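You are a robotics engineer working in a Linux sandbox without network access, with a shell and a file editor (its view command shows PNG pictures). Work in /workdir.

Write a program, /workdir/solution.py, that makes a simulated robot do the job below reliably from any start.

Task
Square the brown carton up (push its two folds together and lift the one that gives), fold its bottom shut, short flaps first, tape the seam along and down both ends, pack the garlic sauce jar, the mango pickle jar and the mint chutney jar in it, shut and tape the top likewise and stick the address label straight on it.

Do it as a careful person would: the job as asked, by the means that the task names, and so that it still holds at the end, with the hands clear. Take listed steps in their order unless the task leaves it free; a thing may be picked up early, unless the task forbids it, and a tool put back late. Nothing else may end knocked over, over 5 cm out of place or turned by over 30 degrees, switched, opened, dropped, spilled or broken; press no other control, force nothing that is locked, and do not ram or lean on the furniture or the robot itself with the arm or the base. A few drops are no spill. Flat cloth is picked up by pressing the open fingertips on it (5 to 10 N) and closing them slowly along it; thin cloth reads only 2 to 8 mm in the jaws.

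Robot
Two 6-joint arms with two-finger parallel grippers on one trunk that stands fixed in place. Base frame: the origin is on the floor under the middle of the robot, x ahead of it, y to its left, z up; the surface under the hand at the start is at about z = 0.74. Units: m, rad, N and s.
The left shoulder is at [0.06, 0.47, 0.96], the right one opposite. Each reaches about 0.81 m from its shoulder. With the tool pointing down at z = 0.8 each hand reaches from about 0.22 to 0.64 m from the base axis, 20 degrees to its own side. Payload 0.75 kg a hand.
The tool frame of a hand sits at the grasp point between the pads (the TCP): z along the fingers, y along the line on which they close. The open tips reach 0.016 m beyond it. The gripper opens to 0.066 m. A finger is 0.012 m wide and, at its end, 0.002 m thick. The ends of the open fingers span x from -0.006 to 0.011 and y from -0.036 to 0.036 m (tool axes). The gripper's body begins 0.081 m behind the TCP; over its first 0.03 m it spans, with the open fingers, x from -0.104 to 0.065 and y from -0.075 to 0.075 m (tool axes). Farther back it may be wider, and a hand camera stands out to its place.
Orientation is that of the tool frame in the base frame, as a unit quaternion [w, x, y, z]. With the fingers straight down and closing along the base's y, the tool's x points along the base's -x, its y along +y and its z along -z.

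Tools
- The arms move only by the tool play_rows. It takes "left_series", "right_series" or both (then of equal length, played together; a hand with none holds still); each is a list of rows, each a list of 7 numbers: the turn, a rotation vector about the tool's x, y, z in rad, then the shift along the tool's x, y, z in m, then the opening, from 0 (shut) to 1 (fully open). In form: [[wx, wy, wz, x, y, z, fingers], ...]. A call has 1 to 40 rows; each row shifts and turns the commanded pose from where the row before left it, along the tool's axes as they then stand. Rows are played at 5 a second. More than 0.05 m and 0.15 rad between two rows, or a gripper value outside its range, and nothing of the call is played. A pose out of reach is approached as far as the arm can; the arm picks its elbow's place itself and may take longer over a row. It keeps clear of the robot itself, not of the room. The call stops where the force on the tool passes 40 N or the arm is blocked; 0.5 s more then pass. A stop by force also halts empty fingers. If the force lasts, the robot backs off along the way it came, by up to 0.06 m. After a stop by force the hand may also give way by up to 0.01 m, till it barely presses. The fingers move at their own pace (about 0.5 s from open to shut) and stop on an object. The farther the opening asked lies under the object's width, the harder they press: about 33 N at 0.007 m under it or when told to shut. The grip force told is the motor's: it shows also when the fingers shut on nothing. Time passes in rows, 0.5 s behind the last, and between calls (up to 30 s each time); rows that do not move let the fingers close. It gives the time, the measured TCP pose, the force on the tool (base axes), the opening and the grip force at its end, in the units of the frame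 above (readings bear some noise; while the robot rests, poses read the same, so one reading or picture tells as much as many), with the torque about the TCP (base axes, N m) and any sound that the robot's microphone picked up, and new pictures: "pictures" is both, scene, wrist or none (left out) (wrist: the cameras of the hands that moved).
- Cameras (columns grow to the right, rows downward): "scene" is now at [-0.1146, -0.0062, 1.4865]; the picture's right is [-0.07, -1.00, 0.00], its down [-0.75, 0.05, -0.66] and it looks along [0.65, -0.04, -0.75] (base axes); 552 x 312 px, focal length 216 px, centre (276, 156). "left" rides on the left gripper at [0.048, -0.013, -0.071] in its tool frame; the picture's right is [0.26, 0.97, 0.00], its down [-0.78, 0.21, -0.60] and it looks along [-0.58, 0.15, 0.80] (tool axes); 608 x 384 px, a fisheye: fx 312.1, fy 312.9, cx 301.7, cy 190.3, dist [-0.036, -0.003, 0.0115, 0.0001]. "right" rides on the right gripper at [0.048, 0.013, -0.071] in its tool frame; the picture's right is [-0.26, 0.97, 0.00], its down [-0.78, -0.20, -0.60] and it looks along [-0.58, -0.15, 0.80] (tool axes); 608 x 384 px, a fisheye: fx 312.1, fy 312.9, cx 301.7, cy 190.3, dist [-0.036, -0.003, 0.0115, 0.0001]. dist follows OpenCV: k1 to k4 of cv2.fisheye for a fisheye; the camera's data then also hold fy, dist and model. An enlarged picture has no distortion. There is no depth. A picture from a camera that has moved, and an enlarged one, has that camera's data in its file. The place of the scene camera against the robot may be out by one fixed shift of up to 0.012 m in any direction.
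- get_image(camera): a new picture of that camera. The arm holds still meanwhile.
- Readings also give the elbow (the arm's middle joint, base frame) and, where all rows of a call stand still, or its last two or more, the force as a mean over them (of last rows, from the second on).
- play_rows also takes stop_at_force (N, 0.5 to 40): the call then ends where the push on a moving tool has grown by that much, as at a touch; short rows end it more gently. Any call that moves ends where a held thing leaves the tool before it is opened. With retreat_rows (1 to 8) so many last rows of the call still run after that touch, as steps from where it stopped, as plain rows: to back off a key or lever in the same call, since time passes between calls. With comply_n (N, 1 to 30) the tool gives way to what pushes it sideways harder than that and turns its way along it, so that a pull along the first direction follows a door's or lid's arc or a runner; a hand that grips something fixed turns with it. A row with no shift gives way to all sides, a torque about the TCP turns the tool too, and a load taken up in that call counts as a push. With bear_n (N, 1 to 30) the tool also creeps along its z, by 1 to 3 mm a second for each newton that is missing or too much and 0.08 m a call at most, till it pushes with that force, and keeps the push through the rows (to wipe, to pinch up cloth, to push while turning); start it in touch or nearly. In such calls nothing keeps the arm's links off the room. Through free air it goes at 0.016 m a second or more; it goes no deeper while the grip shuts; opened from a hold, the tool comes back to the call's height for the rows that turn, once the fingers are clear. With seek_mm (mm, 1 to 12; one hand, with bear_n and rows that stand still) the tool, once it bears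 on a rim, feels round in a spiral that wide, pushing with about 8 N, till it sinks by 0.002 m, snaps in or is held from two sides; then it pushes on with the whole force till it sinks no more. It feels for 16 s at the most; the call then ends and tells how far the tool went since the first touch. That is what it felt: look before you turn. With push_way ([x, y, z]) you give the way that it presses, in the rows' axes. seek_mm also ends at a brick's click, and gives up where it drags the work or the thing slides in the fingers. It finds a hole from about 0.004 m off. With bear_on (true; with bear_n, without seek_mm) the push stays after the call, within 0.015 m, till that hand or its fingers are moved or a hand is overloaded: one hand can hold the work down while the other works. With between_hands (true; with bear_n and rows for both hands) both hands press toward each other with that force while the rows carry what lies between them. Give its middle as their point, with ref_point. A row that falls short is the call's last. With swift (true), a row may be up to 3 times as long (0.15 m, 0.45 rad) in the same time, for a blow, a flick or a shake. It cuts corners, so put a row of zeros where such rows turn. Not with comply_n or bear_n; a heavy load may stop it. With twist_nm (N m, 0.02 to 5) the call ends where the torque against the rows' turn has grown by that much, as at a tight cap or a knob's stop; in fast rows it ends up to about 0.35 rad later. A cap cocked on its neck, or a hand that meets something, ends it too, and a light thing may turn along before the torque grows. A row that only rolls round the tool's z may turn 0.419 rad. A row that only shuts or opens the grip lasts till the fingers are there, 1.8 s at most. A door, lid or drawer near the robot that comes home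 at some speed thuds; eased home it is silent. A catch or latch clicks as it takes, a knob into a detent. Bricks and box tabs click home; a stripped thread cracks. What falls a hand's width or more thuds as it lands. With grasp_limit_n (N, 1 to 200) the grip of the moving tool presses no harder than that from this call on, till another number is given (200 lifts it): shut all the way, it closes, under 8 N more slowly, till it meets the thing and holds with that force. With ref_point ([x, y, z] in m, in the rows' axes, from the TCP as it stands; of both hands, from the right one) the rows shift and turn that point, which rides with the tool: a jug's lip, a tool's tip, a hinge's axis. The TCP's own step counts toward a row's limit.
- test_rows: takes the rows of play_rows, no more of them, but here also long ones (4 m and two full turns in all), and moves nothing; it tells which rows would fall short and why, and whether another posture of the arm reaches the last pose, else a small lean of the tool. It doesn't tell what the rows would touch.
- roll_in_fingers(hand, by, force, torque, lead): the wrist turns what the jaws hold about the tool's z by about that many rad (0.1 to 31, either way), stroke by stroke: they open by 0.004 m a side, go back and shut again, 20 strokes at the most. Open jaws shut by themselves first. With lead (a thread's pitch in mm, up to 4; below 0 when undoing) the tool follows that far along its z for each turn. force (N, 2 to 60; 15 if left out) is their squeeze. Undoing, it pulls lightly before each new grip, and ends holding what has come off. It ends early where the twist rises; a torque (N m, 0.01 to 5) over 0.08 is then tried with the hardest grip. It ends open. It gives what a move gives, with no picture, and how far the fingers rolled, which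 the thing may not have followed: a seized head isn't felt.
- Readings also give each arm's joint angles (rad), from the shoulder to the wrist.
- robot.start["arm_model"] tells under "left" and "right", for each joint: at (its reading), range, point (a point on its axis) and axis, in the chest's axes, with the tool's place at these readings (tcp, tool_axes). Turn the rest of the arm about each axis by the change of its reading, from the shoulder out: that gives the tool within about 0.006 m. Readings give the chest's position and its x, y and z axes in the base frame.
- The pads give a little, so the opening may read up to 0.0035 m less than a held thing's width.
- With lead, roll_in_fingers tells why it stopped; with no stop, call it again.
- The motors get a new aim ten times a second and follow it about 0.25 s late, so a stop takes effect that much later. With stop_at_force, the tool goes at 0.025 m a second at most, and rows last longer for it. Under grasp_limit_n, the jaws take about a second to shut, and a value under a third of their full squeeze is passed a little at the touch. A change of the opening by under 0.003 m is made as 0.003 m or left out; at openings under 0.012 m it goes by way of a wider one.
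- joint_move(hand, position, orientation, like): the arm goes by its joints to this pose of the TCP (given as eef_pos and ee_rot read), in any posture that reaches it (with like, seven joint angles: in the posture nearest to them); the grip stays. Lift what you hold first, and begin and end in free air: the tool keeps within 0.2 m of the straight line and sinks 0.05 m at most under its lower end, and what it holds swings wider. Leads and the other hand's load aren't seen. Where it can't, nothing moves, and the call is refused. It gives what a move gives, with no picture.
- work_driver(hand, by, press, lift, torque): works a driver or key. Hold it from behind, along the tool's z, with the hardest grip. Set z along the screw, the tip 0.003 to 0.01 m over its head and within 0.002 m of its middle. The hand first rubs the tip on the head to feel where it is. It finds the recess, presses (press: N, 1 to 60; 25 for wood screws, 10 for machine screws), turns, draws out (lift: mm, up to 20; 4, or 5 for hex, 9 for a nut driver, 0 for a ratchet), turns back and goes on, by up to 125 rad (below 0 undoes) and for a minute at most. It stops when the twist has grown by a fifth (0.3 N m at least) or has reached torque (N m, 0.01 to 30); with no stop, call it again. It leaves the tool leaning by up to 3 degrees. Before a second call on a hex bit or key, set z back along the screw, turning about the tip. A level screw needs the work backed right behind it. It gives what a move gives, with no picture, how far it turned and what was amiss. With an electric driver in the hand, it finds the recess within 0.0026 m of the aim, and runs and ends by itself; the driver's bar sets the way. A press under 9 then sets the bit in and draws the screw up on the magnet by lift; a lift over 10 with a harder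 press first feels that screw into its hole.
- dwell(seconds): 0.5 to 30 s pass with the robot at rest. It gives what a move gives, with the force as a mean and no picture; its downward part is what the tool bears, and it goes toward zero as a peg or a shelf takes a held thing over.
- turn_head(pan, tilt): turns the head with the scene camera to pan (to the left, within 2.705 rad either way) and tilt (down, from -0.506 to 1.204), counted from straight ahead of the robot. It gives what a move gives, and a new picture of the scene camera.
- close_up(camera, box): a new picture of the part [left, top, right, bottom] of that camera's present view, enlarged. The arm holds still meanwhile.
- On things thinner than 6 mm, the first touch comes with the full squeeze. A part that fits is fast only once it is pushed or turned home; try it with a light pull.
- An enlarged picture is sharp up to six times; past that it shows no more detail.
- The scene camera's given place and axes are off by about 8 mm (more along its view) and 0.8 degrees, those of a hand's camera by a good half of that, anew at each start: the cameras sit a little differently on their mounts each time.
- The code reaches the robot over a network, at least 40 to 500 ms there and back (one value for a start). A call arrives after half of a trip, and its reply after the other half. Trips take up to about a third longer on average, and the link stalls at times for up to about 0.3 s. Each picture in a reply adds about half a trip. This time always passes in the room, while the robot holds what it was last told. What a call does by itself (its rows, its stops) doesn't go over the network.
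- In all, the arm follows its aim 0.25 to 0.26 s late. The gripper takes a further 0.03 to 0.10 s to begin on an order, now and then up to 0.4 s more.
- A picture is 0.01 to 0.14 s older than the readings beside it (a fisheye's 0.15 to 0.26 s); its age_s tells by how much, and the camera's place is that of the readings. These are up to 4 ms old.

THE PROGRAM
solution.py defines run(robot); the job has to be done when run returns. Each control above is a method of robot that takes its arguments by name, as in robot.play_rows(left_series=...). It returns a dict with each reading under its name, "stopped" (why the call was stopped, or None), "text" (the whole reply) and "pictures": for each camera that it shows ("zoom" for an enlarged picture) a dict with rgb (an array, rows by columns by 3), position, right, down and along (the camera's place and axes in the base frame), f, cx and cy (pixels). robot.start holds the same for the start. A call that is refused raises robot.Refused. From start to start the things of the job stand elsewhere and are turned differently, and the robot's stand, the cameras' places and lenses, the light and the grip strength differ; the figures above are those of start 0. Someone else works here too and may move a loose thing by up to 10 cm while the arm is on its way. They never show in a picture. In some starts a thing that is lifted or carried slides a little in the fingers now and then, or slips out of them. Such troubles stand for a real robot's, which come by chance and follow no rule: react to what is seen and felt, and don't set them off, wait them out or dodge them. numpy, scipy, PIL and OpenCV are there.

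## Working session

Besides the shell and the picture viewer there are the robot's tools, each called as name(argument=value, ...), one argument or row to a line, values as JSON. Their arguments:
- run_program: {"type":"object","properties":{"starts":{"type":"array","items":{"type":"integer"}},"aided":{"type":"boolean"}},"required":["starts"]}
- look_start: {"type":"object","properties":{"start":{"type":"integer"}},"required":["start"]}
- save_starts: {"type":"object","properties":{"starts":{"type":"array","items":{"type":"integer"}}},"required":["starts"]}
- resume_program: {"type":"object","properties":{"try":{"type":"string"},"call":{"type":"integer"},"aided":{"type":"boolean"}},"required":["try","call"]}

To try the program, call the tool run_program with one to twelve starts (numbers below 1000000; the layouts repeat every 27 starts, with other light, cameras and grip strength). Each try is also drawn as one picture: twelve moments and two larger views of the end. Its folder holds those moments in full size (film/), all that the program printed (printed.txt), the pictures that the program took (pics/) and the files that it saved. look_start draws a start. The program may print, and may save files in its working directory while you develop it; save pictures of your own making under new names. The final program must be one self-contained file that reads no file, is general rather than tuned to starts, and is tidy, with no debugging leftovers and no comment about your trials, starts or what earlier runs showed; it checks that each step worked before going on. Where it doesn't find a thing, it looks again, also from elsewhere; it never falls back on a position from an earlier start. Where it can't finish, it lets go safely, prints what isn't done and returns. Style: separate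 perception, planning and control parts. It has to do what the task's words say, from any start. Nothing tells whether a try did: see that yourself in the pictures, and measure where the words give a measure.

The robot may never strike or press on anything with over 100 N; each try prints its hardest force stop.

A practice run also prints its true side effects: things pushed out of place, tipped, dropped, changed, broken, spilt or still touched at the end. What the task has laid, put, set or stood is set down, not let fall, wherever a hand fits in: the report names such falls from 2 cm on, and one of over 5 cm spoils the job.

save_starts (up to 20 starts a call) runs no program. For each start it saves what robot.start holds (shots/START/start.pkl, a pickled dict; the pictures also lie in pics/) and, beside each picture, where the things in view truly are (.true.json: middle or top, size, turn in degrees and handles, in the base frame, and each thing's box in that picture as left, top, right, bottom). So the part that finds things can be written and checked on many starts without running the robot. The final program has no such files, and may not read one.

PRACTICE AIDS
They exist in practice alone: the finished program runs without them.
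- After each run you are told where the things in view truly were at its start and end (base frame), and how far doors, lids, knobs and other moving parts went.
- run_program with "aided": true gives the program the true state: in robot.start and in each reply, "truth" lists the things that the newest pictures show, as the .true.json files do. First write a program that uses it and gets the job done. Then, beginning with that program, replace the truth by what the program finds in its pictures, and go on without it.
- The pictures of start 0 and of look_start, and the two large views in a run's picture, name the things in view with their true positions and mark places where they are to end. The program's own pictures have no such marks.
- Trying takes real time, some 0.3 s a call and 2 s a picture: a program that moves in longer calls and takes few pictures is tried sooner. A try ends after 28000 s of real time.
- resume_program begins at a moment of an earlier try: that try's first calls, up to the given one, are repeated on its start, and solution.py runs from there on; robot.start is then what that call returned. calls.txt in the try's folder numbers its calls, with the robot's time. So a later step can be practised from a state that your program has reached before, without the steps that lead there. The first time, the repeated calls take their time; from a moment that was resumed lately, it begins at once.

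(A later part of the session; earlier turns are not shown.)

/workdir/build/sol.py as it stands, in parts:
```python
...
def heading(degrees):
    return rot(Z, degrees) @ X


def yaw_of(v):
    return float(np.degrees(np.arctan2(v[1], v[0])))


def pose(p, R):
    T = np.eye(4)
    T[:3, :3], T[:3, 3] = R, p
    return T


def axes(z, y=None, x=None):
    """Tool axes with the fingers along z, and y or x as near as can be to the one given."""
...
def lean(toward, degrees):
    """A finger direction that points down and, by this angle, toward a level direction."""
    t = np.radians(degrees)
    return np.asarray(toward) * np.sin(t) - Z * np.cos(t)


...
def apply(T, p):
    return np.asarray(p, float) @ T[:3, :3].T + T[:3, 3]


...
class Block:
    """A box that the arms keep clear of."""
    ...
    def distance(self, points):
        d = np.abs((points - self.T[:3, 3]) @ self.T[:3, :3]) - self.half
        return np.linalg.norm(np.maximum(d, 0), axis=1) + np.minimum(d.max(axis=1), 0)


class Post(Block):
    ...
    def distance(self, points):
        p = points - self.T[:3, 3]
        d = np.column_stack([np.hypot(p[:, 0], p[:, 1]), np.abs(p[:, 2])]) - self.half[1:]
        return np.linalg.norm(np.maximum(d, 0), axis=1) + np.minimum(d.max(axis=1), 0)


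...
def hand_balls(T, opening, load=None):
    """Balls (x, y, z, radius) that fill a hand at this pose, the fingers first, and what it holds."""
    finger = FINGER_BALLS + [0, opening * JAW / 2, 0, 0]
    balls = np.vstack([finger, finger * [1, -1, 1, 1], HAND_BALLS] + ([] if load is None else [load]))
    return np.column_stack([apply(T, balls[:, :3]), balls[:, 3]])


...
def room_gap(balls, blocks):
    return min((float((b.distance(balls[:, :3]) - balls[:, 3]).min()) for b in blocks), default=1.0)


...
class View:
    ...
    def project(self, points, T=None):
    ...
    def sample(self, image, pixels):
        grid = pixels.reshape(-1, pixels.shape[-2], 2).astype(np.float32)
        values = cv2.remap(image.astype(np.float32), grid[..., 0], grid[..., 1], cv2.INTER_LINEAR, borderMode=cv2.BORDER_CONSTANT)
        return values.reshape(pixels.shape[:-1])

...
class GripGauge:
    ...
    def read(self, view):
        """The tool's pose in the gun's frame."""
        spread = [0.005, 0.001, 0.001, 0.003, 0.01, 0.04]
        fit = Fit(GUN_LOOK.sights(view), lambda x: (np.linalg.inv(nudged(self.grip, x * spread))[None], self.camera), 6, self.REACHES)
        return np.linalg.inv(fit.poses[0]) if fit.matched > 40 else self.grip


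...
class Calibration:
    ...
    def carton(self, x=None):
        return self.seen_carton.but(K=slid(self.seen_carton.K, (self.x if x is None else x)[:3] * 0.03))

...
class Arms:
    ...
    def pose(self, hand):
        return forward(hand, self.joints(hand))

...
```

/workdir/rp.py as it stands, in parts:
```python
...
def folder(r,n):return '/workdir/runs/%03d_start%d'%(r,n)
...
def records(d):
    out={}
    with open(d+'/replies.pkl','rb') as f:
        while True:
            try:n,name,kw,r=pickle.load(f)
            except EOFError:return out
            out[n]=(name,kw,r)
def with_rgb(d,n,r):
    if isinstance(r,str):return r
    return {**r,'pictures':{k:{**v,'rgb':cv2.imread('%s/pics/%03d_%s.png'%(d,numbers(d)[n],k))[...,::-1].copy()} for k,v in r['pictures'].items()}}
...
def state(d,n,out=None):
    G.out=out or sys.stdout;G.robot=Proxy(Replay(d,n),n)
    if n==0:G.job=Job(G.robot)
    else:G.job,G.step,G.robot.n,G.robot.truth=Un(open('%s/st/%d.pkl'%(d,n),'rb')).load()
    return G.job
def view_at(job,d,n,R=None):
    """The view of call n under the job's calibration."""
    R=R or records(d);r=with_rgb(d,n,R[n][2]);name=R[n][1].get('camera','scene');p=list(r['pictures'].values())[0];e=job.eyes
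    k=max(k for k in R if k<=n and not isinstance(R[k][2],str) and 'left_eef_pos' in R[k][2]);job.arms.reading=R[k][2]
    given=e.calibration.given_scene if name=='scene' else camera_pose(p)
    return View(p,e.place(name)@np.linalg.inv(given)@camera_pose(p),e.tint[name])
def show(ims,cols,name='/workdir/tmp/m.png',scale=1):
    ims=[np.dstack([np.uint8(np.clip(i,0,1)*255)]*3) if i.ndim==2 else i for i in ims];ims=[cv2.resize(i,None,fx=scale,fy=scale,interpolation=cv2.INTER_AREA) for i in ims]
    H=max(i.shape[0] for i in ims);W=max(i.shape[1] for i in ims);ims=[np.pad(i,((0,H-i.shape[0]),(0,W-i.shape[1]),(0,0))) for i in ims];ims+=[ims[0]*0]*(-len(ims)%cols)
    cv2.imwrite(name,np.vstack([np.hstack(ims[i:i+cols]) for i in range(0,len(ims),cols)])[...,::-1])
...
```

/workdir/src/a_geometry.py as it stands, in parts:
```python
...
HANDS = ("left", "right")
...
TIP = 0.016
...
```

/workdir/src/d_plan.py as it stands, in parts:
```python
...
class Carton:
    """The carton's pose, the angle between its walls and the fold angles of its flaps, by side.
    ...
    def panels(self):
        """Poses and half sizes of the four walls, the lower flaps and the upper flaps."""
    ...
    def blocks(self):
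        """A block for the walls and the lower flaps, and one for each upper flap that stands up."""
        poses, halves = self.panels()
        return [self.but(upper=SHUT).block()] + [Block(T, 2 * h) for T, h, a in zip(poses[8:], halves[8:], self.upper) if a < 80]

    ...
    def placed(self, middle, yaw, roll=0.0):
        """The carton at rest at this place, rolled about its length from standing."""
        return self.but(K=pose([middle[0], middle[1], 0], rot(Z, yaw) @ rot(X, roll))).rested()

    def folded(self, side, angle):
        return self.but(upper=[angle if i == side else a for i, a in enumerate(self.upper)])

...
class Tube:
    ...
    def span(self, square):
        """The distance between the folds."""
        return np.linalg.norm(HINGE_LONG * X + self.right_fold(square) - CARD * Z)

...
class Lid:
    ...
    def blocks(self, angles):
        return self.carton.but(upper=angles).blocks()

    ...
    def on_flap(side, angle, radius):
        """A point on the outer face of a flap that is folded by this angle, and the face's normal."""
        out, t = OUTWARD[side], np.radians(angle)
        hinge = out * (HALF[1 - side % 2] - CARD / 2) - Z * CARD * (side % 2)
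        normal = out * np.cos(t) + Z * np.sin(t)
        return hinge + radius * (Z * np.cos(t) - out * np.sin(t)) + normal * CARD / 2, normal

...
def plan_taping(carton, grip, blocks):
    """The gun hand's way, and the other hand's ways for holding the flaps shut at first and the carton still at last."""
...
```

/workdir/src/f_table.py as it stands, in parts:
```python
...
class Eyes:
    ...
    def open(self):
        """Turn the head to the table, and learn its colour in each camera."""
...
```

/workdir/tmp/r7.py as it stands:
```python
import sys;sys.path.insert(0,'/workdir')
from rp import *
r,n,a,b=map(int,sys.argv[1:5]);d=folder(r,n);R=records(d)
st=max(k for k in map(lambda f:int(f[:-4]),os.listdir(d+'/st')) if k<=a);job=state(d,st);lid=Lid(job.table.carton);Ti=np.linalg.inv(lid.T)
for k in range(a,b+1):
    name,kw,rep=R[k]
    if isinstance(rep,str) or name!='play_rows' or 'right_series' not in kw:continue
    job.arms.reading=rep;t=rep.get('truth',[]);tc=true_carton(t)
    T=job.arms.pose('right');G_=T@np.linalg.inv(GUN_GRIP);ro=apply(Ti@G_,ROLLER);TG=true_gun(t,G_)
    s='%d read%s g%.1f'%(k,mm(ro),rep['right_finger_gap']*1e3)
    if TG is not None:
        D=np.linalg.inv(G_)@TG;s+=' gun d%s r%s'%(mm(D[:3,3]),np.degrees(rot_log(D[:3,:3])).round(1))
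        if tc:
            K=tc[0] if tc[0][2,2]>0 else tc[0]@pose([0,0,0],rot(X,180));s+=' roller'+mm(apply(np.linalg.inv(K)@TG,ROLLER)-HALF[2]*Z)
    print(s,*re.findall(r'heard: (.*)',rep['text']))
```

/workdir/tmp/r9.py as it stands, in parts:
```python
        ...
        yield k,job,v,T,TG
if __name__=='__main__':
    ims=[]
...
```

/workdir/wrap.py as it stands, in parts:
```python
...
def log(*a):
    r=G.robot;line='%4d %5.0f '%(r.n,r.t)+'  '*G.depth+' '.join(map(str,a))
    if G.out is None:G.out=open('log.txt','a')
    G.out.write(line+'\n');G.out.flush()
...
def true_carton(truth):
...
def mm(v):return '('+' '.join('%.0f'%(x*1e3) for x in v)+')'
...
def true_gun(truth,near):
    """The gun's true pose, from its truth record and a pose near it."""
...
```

```bash
cd /workdir; for s in 242 221; do echo "#### $s"; sed -n '/== taping/,/== turning/p' runs/085_start$s/log.txt | grep "roll_tape\|find_carton\|PRINT\|heard" | grep -v "missing \[\]"| sed 's/ lo\[[0-9, -]*\]//; s/| TRUE.*//; s/  */ /g' | cut -c1-120 | head -24; done; python3 - <<'E'
import sys;sys.path.insert(0,'/workdir')
from rp import *
ims=[]
for n in (242,223,221,238):
    d=folder(85,n);R=records(d);L=open(d+'/log.txt').read().split('\n');i=[j for j,l in enumerate(L) if '23..None' in l][0]
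    k=[int(l.split()[0]) for l in L[i:] if 'find_carton' in l][0];ims.append(with_rgb(d,k,R[k][2])['pictures']['zoom']['rgb'][:,100:452])
show(ims,4)
E
```

```text
#### 242
 342 681 find_carton (378 -129 861) y-38.6 sq91 stands up[41, 88, 42, 80] 
 382 752 roll_tape 2..12 missing [2, 9, 10] 
 410 805 heard snap
 422 834 find_carton (377 -126 861) y-38.2 sq92 stands up[84, 87, 80, 80] 
 422 834 PRINT Trouble in taping the bottom: the tape has not stuck all along
 427 834 find_carton (377 -126 861) y-38.2 sq92 stands up[86, 88, 81, 80] 
 471 923 roll_tape 2..12 missing [2, 9, 10] 
 499 977 heard snap
 512 1009 find_carton (377 -125 861) y-38.0 sq92 stands up[85, 88, 81, 80] 
 512 1009 PRINT Trouble in taping the bottom: the tape has not stuck all along
 517 1009 find_carton (377 -125 861) y-37.9 sq92 stands up[86, 88, 81, 80] 
 557 1081 roll_tape 2..12 missing [2, 9, 10] 
 600 1169 find_carton (377 -124 861) y-37.9 sq92 stands up[85, 88, 81, 80] 
 600 1169 PRINT Trouble in taping the bottom: the tape has not stuck all along
 605 1169 find_carton (377 -124 861) y-37.9 sq92 stands up[85, 88, 81, 80] 
 642 1238 roll_tape 2..12 missing [2] 
 647 1249 heard snap
 648 1250 PRINT Trouble in taping the bottom: the tape gun has slipped out of the right hand
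#### 221
 275 590 find_carton (394 -115 861) y-38.1 sq91 stands up[42, 88, 42, 86] 
 311 656 roll_tape 2..12 missing [2] 
 339 708 heard snap
 352 740 find_carton (391 -112 861) y-37.7 sq92 stands up[85, 87, 80, 86] 
 352 740 PRINT Trouble in taping the bottom: the tape has not stuck all along
 358 740 find_carton (391 -112 861) y-37.6 sq92 stands up[85, 88, 80, 86] 
 426 887 heard snap
 439 919 find_carton (391 -111 861) y-37.6 sq92 stands up[85, 88, 80, 86] 
```

View /workdir/tmp/m.png

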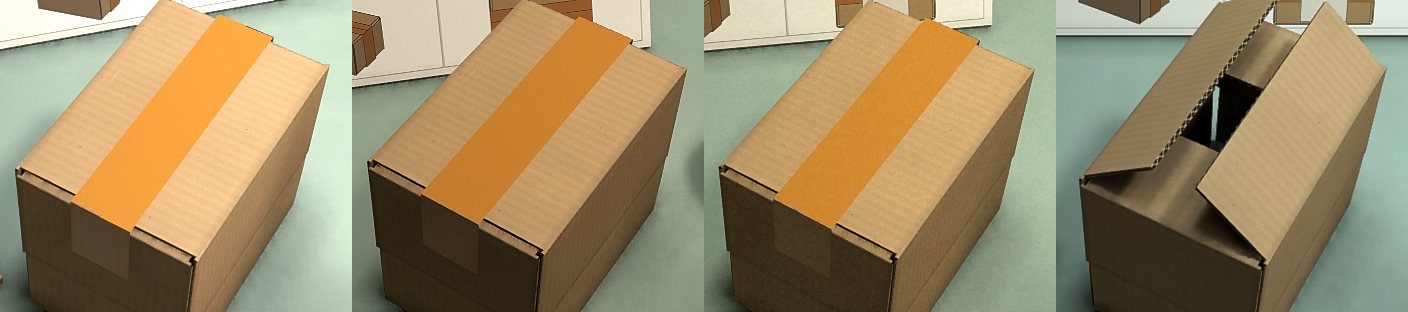

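```bash
cd /workdir; python3 tmp/r7.py 85 242 362 410 2>/dev/null | sed 's/gun d([-0-9 ]*) r\[.*\]//; s/read([-0-9 ]*)//' | awk '{printf "%s; ",$0}' | sed 's/  */ /g; s/roller//g'; echo; python3 - <<'E'
import sys;sys.path.insert(0,'/workdir')
from rp import *
ims=[]
for n in (242,223,221):
    d=folder(85,n);R=records(d);L=open(d+'/log.txt').read().split('\n');i=[j for j,l in enumerate(L) if '23..None' in l][0]
    k=[int(l.split()[0]) for l in L[i:] if 'find_carton' in l][0];job=state(d,k);v=view_at(job,d,k);lid=Lid(job.table.carton)
    zs=np.arange(0.004,-0.07,-0.003)
    P=np.array([[[-HALF[0],y,z] for y in np.linspace(-0.012,0.012,7)] for z in zs]);Q=np.array([[[-HALF[0],y,z] for y in (-.05,-.045,-.04,.04,.045,.05)] for z in zs])
    t=lambda P:np.array([v.sample(v.tint[...,i],v.project(apply(lid.T,P.reshape(-1,3)).reshape(P.shape))).mean(1) for i in (0,1)]+[v.sample(v.light,v.project(apply(lid.T,P.reshape(-1,3)).reshape(P.shape))).mean(1)])
    print(n,(100*(t(P)-t(Q))).round().astype(int),(100*t(Q)[:,8]).round())
E
```

```text
362 g21.8 (144 6 -54); 363 g21.8 (138 7 -56); 364 g21.8 (141 7 -52); 366 g21.8 (122 4 -50); 367 g22.1 (121 5 -50); 368 g22.1 (121 3 -51); 369 g22.1 (121 3 -34) rip; 370 g22.1 (121 3 -15); 371 g22.1 (120 3 -13) rip; 372 g21.8 (139 9 -1); 373 g21.8 (129 9 25); 374 g21.8 (106 10 24); 375 g21.8 (112 3 10) rip; 376 g22.1 (110 1 12); 377 g22.1 (105 1 14); 378 g22.3 (110 1 13); 379 g23.3 (109 -1 14); 380 g23.3 (89 -6 15); 381 g23.0 (90 -6 14); 382 g23.3 (68 -9 15) rip; 386 g22.6 (20 -5 14) rip; 387 g22.1 (-8 -5 14) rip; 388 g22.1 (-25 -4 14) rip; 389 g22.1 (-43 -3 14) rip; 390 g22.1 (-63 -2 14) rip; 391 g22.1 (-80 -1 13) rip; 392 g22.3 (-96 -3 13) rip; 398 g21.8 (-125 -1 -6); 399 g21.8 (-128 -3 3); 400 g21.8 (-138 -3 -4); 401 g21.8 (-141 -1 -21);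 403 g22.1 (-122 -3 -13) rip; 404 g21.8 (-130 -2 -18); 405 g21.8 (-132 -1 -34); 406 g22.1 (-121 -1 -34) rip; 407 g22.1 (-122 -1 -50); 408 g22.1 (-122 -1 -51) rip; 409 g22.1 (-140 -1 -57); 410 g22.1 (-181 -1 37) snap; 
242 [[ 12  12  -2  -3  -2  -3  -3  -3  -3  -4  -3  -3  -4  -4  -3  -3  -3  -4  -3  -3  -2   0  -2  -2  -1]
 [ 28  28  -6 -11 -10 -11 -12 -10 -12 -10 -12 -12 -12 -11 -12 -12 -11 -10 -11 -11  -9  -1  -1   0   0]
 [  3 -62 -10  17  14  16  16  16  18  18  18  19  20  21  21  21  22  22  22  23  18   3   5   3   3]] [ 35.  35. 405.]
223 [[  9   5  -6  -1  -1  -1   0  -1   0   0   0   0   0   0   1   1   1   0   1   1   1   1   0  -1  -2]
 [ 18  16 -13  -8  -9 -11 -10  -9 -10 -12 -11 -12 -10  -9  -9  -9  -9  -9  -9 -10  -8   0  -1  -2  -2]
 [-14 -80  13  15  17  19  19  20  20  22  23  24  23  24  22  24  22  23  24  25  18   0   0   2   3]] [ 32.  37. 369.]
221 [[ 11   8   1   2   1   2   3   0   1   0   0   2   2   2   1   0   2   1   1   2   1   0   0   0  -1]
 [ 22  21  -2  -2  -5  -8  -7  -8  -7  -6  -7  -7 -10  -7  -5  -8  -7  -9  -8  -9  -5   1   0  -2  -1]
 [ -7 -64  -1  13  12  13  16  19  16  19  19  18  19  18  18  19  19  22  20  19  12   5   2   2   4]] [ 32.  36. 393.]
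```

```bash
cd /workdir; cat > tmp/r7.py <<'E'
import sys;sys.path.insert(0,'/workdir')
from rp import *
import warnings;warnings.simplefilter('ignore')
r,n,a,b=map(int,sys.argv[1:5]);d=folder(r,n);R=records(d)
st=max(k for k in map(lambda f:int(f[:-4]),os.listdir(d+'/st')) if k<=a);job=state(d,st);lid=Lid(job.table.carton);Ti=np.linalg.inv(lid.T)
for k in range(a,b+1):
    name,kw,rep=R[k]
    if isinstance(rep,str) or name!='play_rows' or 'right_series' not in kw:continue
    job.arms.reading=rep;t=rep.get('truth',[]);tc=true_carton(t)
    T=job.arms.pose('right');G_=T@np.linalg.inv(GUN_GRIP);TG=true_gun(t,G_)
    s='%d g%.1f t%.2f'%(k,rep['right_finger_gap']*1e3,np.dot(rep['right_torque'],T[:3,2]))
    if TG is not None and tc:
        K=tc[0] if tc[0][2,2]>0 else tc[0]@pose([0,0,0],rot(X,180));D=np.linalg.inv(K)@TG;s+=mm(apply(D,ROLLER)-HALF[2]*Z)+'a%s'%np.degrees(D[[0,2],2]).round().astype(int)
    print(s,*re.findall(r'heard: (.*)',rep['text']),end='; ')
print()
E
python3 tmp/r7.py 85 242 364 371; python3 tmp/r7.py 85 242 401 409;  python3 tmp/r7.py 85 221 297 306; python3 tmp/r7.py 85 223 302 310; grep -n "roll_tape 1..2" runs/085_start221/log.txt
```

```text
364 g21.8 t-0.13(141 7 -52)a[-2 -3]; 366 g21.8 t-0.47(122 4 -50)a[-2 -2]; 367 g22.1 t-0.57(121 5 -50)a[-3 -2]; 368 g22.1 t-0.66(121 3 -51)a[-2 -2]; 369 g22.1 t-0.60(121 3 -34)a[-2 -2] rip; 370 g22.1 t-0.52(121 3 -15)a[-2 -2]; 371 g22.1 t-0.74(120 3 -13)a[-2 -2] rip; 
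401 g21.8 t0.26(-141 -1 -21)a[ 2 -1]; 403 g22.1 t0.72(-122 -3 -13)a[ 1 -1] rip; 404 g21.8 t0.16(-130 -2 -18)a[ 1 -1]; 405 g21.8 t0.25(-132 -1 -34)a[ 1 -1]; 406 g22.1 t0.61(-121 -1 -34)a[ 1 -1] rip; 407 g22.1 t0.44(-122 -1 -50)a[ 1 -1]; 408 g22.1 t0.68(-122 -1 -51)a[ 1 -1] rip; 409 g22.1 t0.14(-140 -1 -57)a[ 0 -1]; 
297 g21.8 t-0.10(137 -3 -54)a[0 0]; 298 g21.8 t-0.10(136 -3 -52)a[0 0]; 300 g21.8 t-0.48(121 -3 -49)a[-1  0]; 301 g21.8 t-0.58(120 -5 -49)a[0 0]; 302 g21.8 t-0.76(121 -4 -50)a[-1  0]; 303 g22.1 t-0.63(121 -3 -34)a[-1  0] rip; 304 g22.1 t-0.64(120 -3 -14)a[-1  0] rip; 305 g21.8 t0.09(134 2 -2)a[-2 -1]; 306 g21.8 t0.10(127 -2 25)a[ 3 -2]; 
302 g21.9 t-0.06(137 -1 -47)a[2 0]; 303 g21.9 t-0.10(136 -3 -49)a[2 0]; 305 g21.9 t-0.51(120 1 -47)a[-1  1]; 306 g21.9 t-0.70(119 -2 -47)a[1 0] rip; 307 g21.9 t-0.58(121 -3 -30)a[1 0] rip; 308 g21.9 t-0.57(120 -2 -10)a[0 1] rip; 309 g21.9 t0.08(134 2 2)a[-1  0]; 310 g21.9 t0.07(127 3 29)a[-2  0]; 
145: 295   632 roll_tape 1..2 missing [] 
180: 383   810 roll_tape 1..2 missing [] 
```

```bash
cd /workdir; python3 tmp/r7.py 85 221 306 312; python3 tmp/r7.py 85 221 385 398; python3 tmp/r7.py 85 242 450 460; python3 tmp/r7.py 85 242 537 545; grep -n "roll_tape 1..2" runs/085_start242/log.txt | tr '\n' ' '; grep -n "roll_tape 1..2\|roll_tape 2.." runs/085_start238/log.txt runs/085_start216/log.txt | cut -c1-110
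```

```text
306 g21.8 t0.10(127 -2 25)a[ 3 -2]; 307 g21.8 t0.14(104 1 23)a[ 1 -2]; 308 g21.8 t0.16(102 -3 15)a[ 0 -1] rip; 309 g21.8 t0.01(84 -8 15)a[1 0] rip; 310 g21.8 t-0.03(65 -8 15)a[0 0] rip; 311 g21.8 t-0.10(45 -8 15)a[0 0] rip; 
385 g21.8 t-0.14(135 9 -50)a[-1 -3]; 386 g21.8 t-0.09(135 9 -47)a[-1 -3]; 388 g21.8 t-0.51(120 8 -46)a[-2 -3] rip; 389 g21.8 t-0.56(121 6 -30)a[-1 -3] rip; 390 g21.8 t-0.49(120 7 -10)a[-1 -3]; 391 g21.8 t0.08(133 10 3)a[-1 -3]; 392 g21.8 t0.12(124 8 27)a[ 1 -3]; 393 g21.8 t0.14(101 11 27)a[ 0 -4]; 394 g21.8 t0.13(101 8 16)a[ 0 -3] rip; 395 g21.8 t0.01(81 0 15)a[ 2 -2] rip; 396 g21.8 t-0.01(59 0 15)a[ 3 -2] rip; 397 g21.8 t-0.07(42 -0 15)a[ 2 -2] rip; 
452 g21.8 t-0.11(140 10 -49)a[-2 -4]; 453 g21.8 t-0.13(135 9 -53)a[-2 -3]; 454 g21.8 t-0.13(139 10 -50)a[-3 -3]; 456 g21.8 t-0.47(121 11 -49)a[-4 -3]; 457 g22.1 t-0.64(121 7 -50)a[-2 -3]; 458 g22.1 t-0.79(120 6 -50)a[-2 -3]; 459 g22.1 t-0.57(121 6 -34)a[-1 -3] rip; 460 g22.1 t-0.63(121 5 -14)a[-1 -3] rip; 
537 g21.8 t-0.08(141 41 -49)a[ -6 -12]; 538 g21.8 t-0.15(144 39 -50)a[ -6 -12]; 539 g21.8 t-0.11(143 37 -48)a[ -5 -12]; 540 g21.8 t-0.07(142 41 -46)a[ -6 -12]; 542 g21.8 t-0.36(123 39 -45)a[ -6 -11]; 543 g21.8 t-0.52(122 39 -46)a[ -7 -11]; 544 g21.8 t-0.74(123 38 -47)a[ -7 -11]; 545 g22.1 t-0.55(122 39 -28)a[ -8 -11]; 
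142: 362   723 roll_tape 1..2 missing []  175: 452   896 roll_tape 1..2 missing []  206: 536  1050 roll_tape 1..2 missing []  237: 629  1217 roll_tape 1..2 missing []  runs/085_start238/log.txt:142: 333   698 roll_tape 1..2 missing [] 
runs/085_start238/log.txt:144: 357   732 roll_tape 2..12 missing [2, 3, 4, 8, 9] 
runs/085_start238/log.txt:152: 406   810 roll_tape 23..None missing [23, 26, 27] 
runs/085_start238/log.txt:173: 447   894 roll_tape 1..2 missing [] 
runs/085_start238/log.txt:175: 470   927 roll_tape 2..12 missing [2, 3, 4, 8] 
runs/085_start238/log.txt:183: 498   982 roll_tape 23..None missing [] 
runs/085_start238/log.txt:204: 543  1068 roll_tape 1..2 missing [] 
runs/085_start238/log.txt:206: 558  1093 roll_tape 2..12 missing [] 
runs/085_start238/log.txt:216: 589  1151 roll_tape 23..None missing [] 
runs/085_start216/log.txt:129: 303   604 roll_tape 1..2 missing [] 
runs/085_start216/log.txt:131: 330   638 roll_tape 2..12 missing [2, 3, 4, 8, 9, 10, 11] 
runs/085_start216/log.txt:139: 382   712 roll_tape 23..None missing [23, 26, 27] 
runs/085_start216/log.txt:168: 440   820 roll_tape 1..2 missing [] 
runs/085_start216/log.txt:170: 467   853 roll_tape 2..12 missing [2, 3, 4, 8, 9, 10, 11] 
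runs/085_start216/log.txt:177: 518   927 roll_tape 23..None missing [23, 26, 27] 
```

```bash
cd /workdir; cat > tmp/r11.py <<'E'
import sys;sys.path.insert(0,'/workdir')
from rp import *
r,n,a,b=map(int,sys.argv[1:5]);d=folder(r,n);R=records(d)
st=max(k for k in map(lambda f:int(f[:-4]),os.listdir(d+'/st')) if k<=a);job=state(d,st);lid=Lid(job.table.carton);Ti=np.linalg.inv(lid.T)
for k in range(a,b+1):
    name,kw,rep=R[k]
    if isinstance(rep,str) or name!='play_rows':continue
    job.arms.reading=rep;tc=true_carton(rep.get('truth',[]));s='%d'%k
    for h in HANDS:
        T=np.linalg.inv(Lid(job.table.carton,h=='left').T)@job.arms.pose(h);g=rep[h+'_finger_gap']
        tips=sorted([apply(T,[0,f*g/2,TIP]) for f in (1,-1)],key=lambda p:p[1]+p[2]);s+=' %s in%s out%s'%(h[0],mm(tips[0]),mm(tips[1]))
    if tc:D=Ti@tc[0];s+=' box%s y%.1f %s'%(mm(D[:3,3]+HALF[2]*Z),(yaw_of(D[:3,0])+90)%180-90,' '.join('%s%d'%kv for kv in sorted(tc[2].items()) if kv[1]>5))
    print(s)
E
python3 tmp/r11.py 85 223 166 173; grep -n "hook_longs" runs/085_start219/log.txt | head -3; sed -n 1,75p src/c_space.py
```

```text
166 l in(62 27 30) out(35 83 50) r in(63 26 31) out(35 82 51) box(-1 4 0) y-0.3 bb16 fb16 lb79 rb79
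167 l in(63 25 -4) out(36 81 15) r in(62 26 -4) out(36 82 16) box(-1 4 -0) y-0.4 bb16 fb16 lb105 rb97
168 l in(64 21 -3) out(30 65 31) r in(62 25 -1) out(28 67 34) box(-1 7 0) y0.9 bb16 fb22 lb101 rb95
169 l in(62 23 -3) out(32 61 34) r in(61 27 -1) out(30 62 38) box(-1 8 0) y1.3 bb22 fb25 lb100 rb94
170 l in(56 32 -3) out(33 60 31) r in(62 30 -1) out(38 57 33) box(0 6 0) y1.0 bb30 fb32 lb99 rb94
171 l in(53 38 -4) out(38 57 21) r in(63 32 -1) out(47 51 25) box(1 4 0) y0.1 bb43 fb47 lb98 rb94
172 l in(58 30 -3) out(33 64 34) r in(63 29 -1) out(37 63 36) box(-0 7 0) y-2.0 bb20 fb22 lb99 rb94
173 l in(75 7 109) out(56 62 139) r in(75 8 109) out(56 63 138) box(-2 7 0) y-6.6 bb19 fb20 lb82 rb81
27: 145   262 > hook_longs
41: 167   306 > hook_longs
54: 182   337 > hook_longs
from a_geometry import *

# ======================================================================
# Planning: free space
# ======================================================================

TABLE = 0.74
HOME = {"left": pose([0.25, 0.42, 1.08], axes(lean(X, 10), x=-X)), "right": pose([0.25, -0.42, 1.08], axes(lean(X, 10), x=-X))}


class Block:
    """A box that the arms keep clear of."""

    def __init__(self, T, size):
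        self.T, self.half = T, np.asarray(size, float) / 2

    def distance(self, points):
        d = np.abs((points - self.T[:3, 3]) @ self.T[:3, :3]) - self.half
        return np.linalg.norm(np.maximum(d, 0), axis=1) + np.minimum(d.max(axis=1), 0)


class Post(Block):
    """An upright cylinder that the arms keep clear of."""

    def __init__(self, foot, radius, height):
        super().__init__(pose(foot + Z * height / 2, np.eye(3)), [2 * radius, 2 * radius, height])

    def distance(self, points):
        p = points - self.T[:3, 3]
        d = np.column_stack([np.hypot(p[:, 0], p[:, 1]), np.abs(p[:, 2])]) - self.half[1:]
        return np.linalg.norm(np.maximum(d, 0), axis=1) + np.minimum(d.max(axis=1), 0)


def standing(middle, yaw, size):
    """A block that stands on the table."""
    return Block(pose([middle[0], middle[1], TABLE + size[2] / 2], rot(Z, yaw)), size)


PLATFORM = Block(pose([-0.125, 0, 0.7], np.eye(3)), [0.6, 1.24, 0.28])
TABLE_TOP = Block(pose([0.7, 0, TABLE - 0.1], np.eye(3)), [1.1, 3.0, 0.2])

FINGER_BALLS = np.array([[0.0, 0.001, 0.010, 0.006], [0.0, 0.005, -0.006, 0.011], [0.0, 0.017, -0.064, 0.016]]
                        + [[s * x, y, z, 0.012] for s in (-1, 1) for x, y, z in ((0.009, 0.012, -0.027), (0.016, 0.017, -0.05))])
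HAND_BALLS = np.array([[0, y, -0.088, 0.02] for y in (-0.04, -0.013, 0.013, 0.04)]
                      + [[x, y, -0.087, 0.013] for x in (-0.009, 0.009) for y in (-0.064, 0.064)]
                      + [[0.052, y, -0.081, 0.013] for y in (-0.013, 0.013)]
                      + [[x, y, z, 0.015] for x, z in ((-0.094, -0.11), (-0.075, -0.121)) for y in (-0.009, 0.009)]
                      + [[-0.045, 0, -0.128, 0.016], [-0.005, 0, -0.118, 0.028], [0, 0, -0.16, 0.032], [0, 0, -0.2, 0.04]])
FINGERS = 2 * len(FINGER_BALLS)


def hand_balls(T, opening, load=None):
    """Balls (x, y, z, radius) that fill a hand at this pose, the fingers first, and what it holds."""
    finger = FINGER_BALLS + [0, opening * JAW / 2, 0, 0]
    balls = np.vstack([finger, finger * [1, -1, 1, 1], HAND_BALLS] + ([] if load is None else [load]))
    return np.column_stack([apply(T, balls[:, :3]), balls[:, 3]])


def arm_balls(hand, q, opening, load=None):
    elbow, wrist, T = links(hand, q)
    t = np.linspace(0, 1, 7)[:, None]
    line = np.vstack([wrist + t[1:] * (elbow - wrist), elbow + t[1:5] * (SHOULDER[hand] - elbow)])
    return np.vstack([hand_balls(T, opening, load), np.column_stack([line, np.full(len(line), 0.038)])])


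def room_gap(balls, blocks):
    return min((float((b.distance(balls[:, :3]) - balls[:, 3]).min()) for b in blocks), default=1.0)


def ball_gap(a, b):
    return float((np.linalg.norm(a[:, None, :3] - b[:, :3], axis=2) - a[:, 3:] - b[:, 3]).min())


def own_gap(hand, balls):
    """How far a hand and its load are from the platform and from the foot and upper part of their own arm."""
```

```bash
cd /workdir
cat > tmp/hk.py <<'E'
import sys;sys.path.insert(0,'/workdir')
from rp import *
def finger(s,g):
    P=[]
    for t in np.linspace(0,1,23):
        w=0.006+0.022*t;a=g/2+0.0055*t;b=g/2+0.002+0.026*t;z=0.016-0.066*t
        P+=[[x,s*y,z] for x in np.linspace(-w,w,9) for y in (a,(a+b)/2,b)]
    return np.array(P)
lid=Lid(Carton(np.eye(4)).placed((0,0),0))
def flap(side,a):
    p,h=lid.carton.folded(side,a).panels();return Block(p[8+side],2*h[8+side])
def hand(inner,outer,yaw,rise,flip=1):
    z=lean(-heading(yaw),90-rise);span=np.r_[0,np.subtract(outer,inner[1:])];span[0]=-(span@z)/z[0];gap=min(np.linalg.norm(span),JAW)
    return lid.T@put([0,-flip*gap/2,TIP],inner,axes(z,y=flip*span)),gap
def report(inner,outer,yaw,rise,a,short=94):
    T,g=hand(inner,outer,yaw,rise);I,O=apply(T,finger(-1,g)),apply(T,finger(1,g));F=flap(FAR,a);L=np.linalg.inv(lid.T)
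    do=F.distance(O);o=apply(L,apply(T,[0,g/2,TIP]));hb=hand_balls(T,g/JAW)[FINGERS:]
    print('a%d gap%.0f roll%.0f out%s | inner-flap %.1f inner-near %.1f inner-short %.1f | outer tip %.1f rest %.1f | body %.1f'%(a,g*1e3,np.degrees(np.arctan2(*(L[:3,:3]@T[:3,1])[[2,1]])),mm(o),F.distance(I).min()*1e3,flap(NEAR,a).distance(I).min()*1e3,flap(RIGHT,short).distance(I).min()*1e3,do[:27].min()*1e3,do[27*5:].min()*1e3,room_gap(hb,[F,flap(NEAR,a)])*1e3))
if __name__=='__main__':
    for inner,r,angs,yaw in (((0.064,0.026,-0.002),0.034,(0,20,40,50,60),lambda a:14-a/4.5),((0.072,0.016,-0.002),0.044,(20,35,50,60,68,72),lambda a:10-a/4),((0.078,0.016,-0.001),0.044,(20,35,50,60,68,72),lambda a:10-a/4)):
        print(inner,r)
        for a in angs:report(inner,Lid.on_flap(FAR,a,r)[0][1:],yaw(a),33,a)
E
python3 tmp/hk.py
```

```text
(0.064, 0.026, -0.002) 0.034
a0 gap66 roll37 out(30 71 32) | inner-flap 23.4 inner-near 74.2 inner-short -1.8 | outer tip -1.8 rest -1.8 | body 4.7
a20 gap58 roll44 out(35 62 33) | inner-flap 20.6 inner-near 55.8 inner-short -1.8 | outer tip -1.6 rest 0.0 | body 14.5
a40 gap44 roll49 out(43 51 27) | inner-flap 15.0 inner-near 33.4 inner-short -1.8 | outer tip -1.8 rest 4.0 | body 26.1
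a50 gap37 roll50 out(47 47 23) | inner-flap 11.4 inner-near 22.2 inner-short -1.6 | outer tip -0.9 rest 6.1 | body 30.0
a60 gap30 roll50 out(50 43 19) | inner-flap 2.5 inner-near 11.5 inner-short -1.6 | outer tip -0.1 rest 8.1 | body 34.3
(0.072, 0.016, -0.002) 0.044
a20 gap66 roll46 out(41 57 40) | inner-flap 34.7 inner-near 47.9 inner-short -1.8 | outer tip -1.8 rest -1.7 | body 19.3
a35 gap57 roll51 out(46 48 37) | inner-flap 29.2 inner-near 31.5 inner-short -1.8 | outer tip -1.8 rest 1.6 | body 26.0
a50 gap44 roll54 out(52 39 30) | inner-flap 21.4 inner-near 15.7 inner-short -1.8 | outer tip -1.3 rest 4.6 | body 32.7
a60 gap35 roll54 out(57 35 24) | inner-flap 13.7 inner-near 5.7 inner-short -1.8 | outer tip -0.4 rest 6.9 | body 38.9
a68 gap28 roll52 out(61 32 18) | inner-flap 5.1 inner-near 0.0 inner-short -1.8 | outer tip -0.5 rest 7.1 | body 42.4
a72 gap25 roll50 out(63 31 15) | inner-flap 1.5 inner-near -1.4 inner-short -1.8 | outer tip -1.1 rest 6.3 | body 44.4
(0.078, 0.016, -0.001) 0.044
a20 gap66 roll45 out(47 57 41) | inner-flap 36.7 inner-near 50.5 inner-short -1.8 | outer tip -1.8 rest -1.7 | body 25.2
a35 gap56 roll50 out(53 48 37) | inner-flap 31.1 inner-near 34.6 inner-short -1.6 | outer tip -1.8 rest 1.7 | body 31.7
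a50 gap43 roll53 out(59 39 30) | inner-flap 23.2 inner-near 19.0 inner-short -1.4 | outer tip -1.2 rest 4.8 | body 37.6
a60 gap34 roll53 out(64 35 24) | inner-flap 14.9 inner-near 9.0 inner-short -1.3 | outer tip -0.3 rest 7.1 | body 44.9
a68 gap27 roll51 out(67 32 18) | inner-flap 6.1 inner-near 1.9 inner-short -1.4 | outer tip -0.7 rest 6.9 | body 48.3
a72 gap24 roll48 out(69 31 15) | inner-flap 1.4 inner-near 0.4 inner-short -1.6 | outer tip -1.2 rest 6.0 | body 50.2
```

```bash
cd /workdir; cat > tmp/hk2.py <<'E'
from hk import *
I=(0.076,0.023)
report((*I,0.04),(0.088,0.06),14,33,0,50);report((*I,-0.002),(0.088,0.018),14,33,0)
for a,r in ((0,0.031),(20,0.034),(40,0.037),(55,0.039),(68,0.04)):report((*I,-0.002),Lid.on_flap(FAR,a,r)[0][1:],14-a/3.5,33,a)
for a in (20,36):
    for i,o in (((*I,-0.002),(0.069,0.036)),((0.08,0.023,0.008),(0.071,0.044)),((0.094,0.022,0.018),(0.07,0.054)),((0.106,0.021,0.028),(0.069,0.064)),((0.108,0.018,0.06),(0.066,0.096))):report(i,o,5,33,a,86)
E
cd tmp; python3 hk2.py
```

```text
a0 gap66 roll17 out(50 81 58) | inner-flap 36.5 inner-near 76.0 inner-short 9.8 | outer tip 4.5 rest 7.9 | body 36.8
a0 gap66 roll17 out(50 81 16) | inner-flap 36.5 inner-near 74.6 inner-short -1.8 | outer tip 4.5 rest 6.5 | body 21.7
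a0 gap66 roll33 out(43 71 29) | inner-flap 31.7 inner-near 74.7 inner-short -1.8 | outer tip -1.7 rest -1.8 | body 16.4
a20 gap59 roll42 out(48 62 33) | inner-flap 29.4 inner-near 57.0 inner-short -1.8 | outer tip -1.6 rest 0.1 | body 24.2
a40 gap47 roll50 out(54 49 30) | inner-flap 22.8 inner-near 34.8 inner-short -1.8 | outer tip -1.8 rest 3.3 | body 34.0
a55 gap35 roll55 out(60 41 24) | inner-flap 15.4 inner-near 18.7 inner-short -1.8 | outer tip -0.9 rest 5.9 | body 38.2
a68 gap25 roll56 out(65 35 17) | inner-flap 3.6 inner-near 7.7 inner-short -1.8 | outer tip -0.2 rest 7.9 | body 46.8
a20 gap66 roll40 out(47 69 36) | inner-flap 31.9 inner-near 53.2 inner-short -1.7 | outer tip 4.8 rest 7.4 | body 25.2
a20 gap66 roll37 out(52 71 44) | inner-flap 30.7 inner-near 51.7 inner-short 3.3 | outer tip 9.8 rest 12.6 | body 33.1
a20 gap66 roll37 out(66 70 54) | inner-flap 32.7 inner-near 56.0 inner-short 14.2 | outer tip 12.3 rest 15.1 | body 49.4
a20 gap66 roll37 out(78 69 64) | inner-flap 34.1 inner-near 59.2 inner-short 25.0 | outer tip 14.8 rest 19.0 | body 64.4
a20 gap66 roll37 out(80 66 96) | inner-flap 26.9 inner-near 55.0 inner-short 57.1 | outer tip 32.6 rest 40.4 | body 84.4
a36 gap66 roll40 out(47 69 36) | inner-flap 26.5 inner-near 39.3 inner-short -1.7 | outer tip 15.5 rest 21.2 | body 34.3
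a36 gap66 roll37 out(52 71 44) | inner-flap 23.1 inner-near 36.7 inner-short 3.3 | outer tip 22.2 rest 28.1 | body 40.6
a36 gap66 roll37 out(66 70 54) | inner-flap 23.2 inner-near 40.2 inner-short 14.2 | outer tip 27.3 rest 33.2 | body 56.6
a36 gap66 roll37 out(78 69 64) | inner-flap 22.6 inner-near 43.1 inner-short 25.0 | outer tip 32.3 rest 38.3 | body 71.3
a36 gap66 roll37 out(80 66 96) | inner-flap 10.6 inner-near 41.2 inner-short 57.1 | outer tip 50.9 rest 58.7 | body 89.7
```

```bash
cd /workdir; cat > tmp/tb.py <<'E'
import sys;sys.path.insert(0,'/workdir')
from rp import *
job=state(folder(85,219),219);t=job.table
for wish in ((0.395,-0.115,-39),(0.38,-0.13,-39),(0.41,-0.13,-39),(0.395,-0.10,-46),(0.395,-0.115,-32),(0.41,-0.145,-46)):
    c=t.carton.placed(wish,wish[2]);out=[]
    for beta in (26,30,35,40,45,50,55):
        g=pose([-0.04,-0.017,-0.007],axes(lean(X,beta),y=-Y))
        try:out.append('%d:%s'%(beta,'/'.join('%.2f'%w.merit for w in plan_taping(c,g,t.blocks(but=['tape gun'])))))
        except Trouble as e:out.append('%d:-'%beta)
    print(wish,*out)
E
python3 tmp/tb.py
```

```text
(0.395, -0.115, -39) 26:0.54/0.80/0.75 30:0.86/0.80/0.75 35:1.00/0.80/0.75 40:1.00/0.80/0.75 45:1.00/0.77/0.75 50:0.95/0.75/0.75 55:0.28/0.75/0.75
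(0.38, -0.13, -39) 26:0.54/0.80/0.75 30:0.85/0.80/0.75 35:1.00/0.80/0.75 40:1.00/0.80/0.75 45:1.00/0.77/0.75 50:1.00/0.75/0.75 55:0.90/0.75/0.75
(0.41, -0.13, -39) 26:0.52/0.80/0.70 30:0.82/0.80/0.70 35:1.00/0.80/0.70 40:1.00/0.80/0.70 45:1.00/0.77/0.70 50:0.48/0.75/0.70 55:-
(0.395, -0.1, -46) 26:0.62/0.80/0.70 30:0.93/0.80/0.70 35:1.00/0.80/0.70 40:1.00/0.80/0.70 45:0.45/0.77/0.70 50:- 55:-
(0.395, -0.115, -32) 26:0.45/0.80/0.75 30:0.76/0.80/0.75 35:1.00/0.80/0.75 40:0.85/0.80/0.75 45:0.13/0.77/0.75 50:- 55:-
(0.41, -0.145, -46) 26:0.57/0.80/0.61 30:0.87/0.80/0.61 35:1.00/0.80/0.61 40:1.00/0.80/0.61 45:1.00/0.77/0.61 50:1.00/0.75/0.61 55:0.71/0.75/0.61
```

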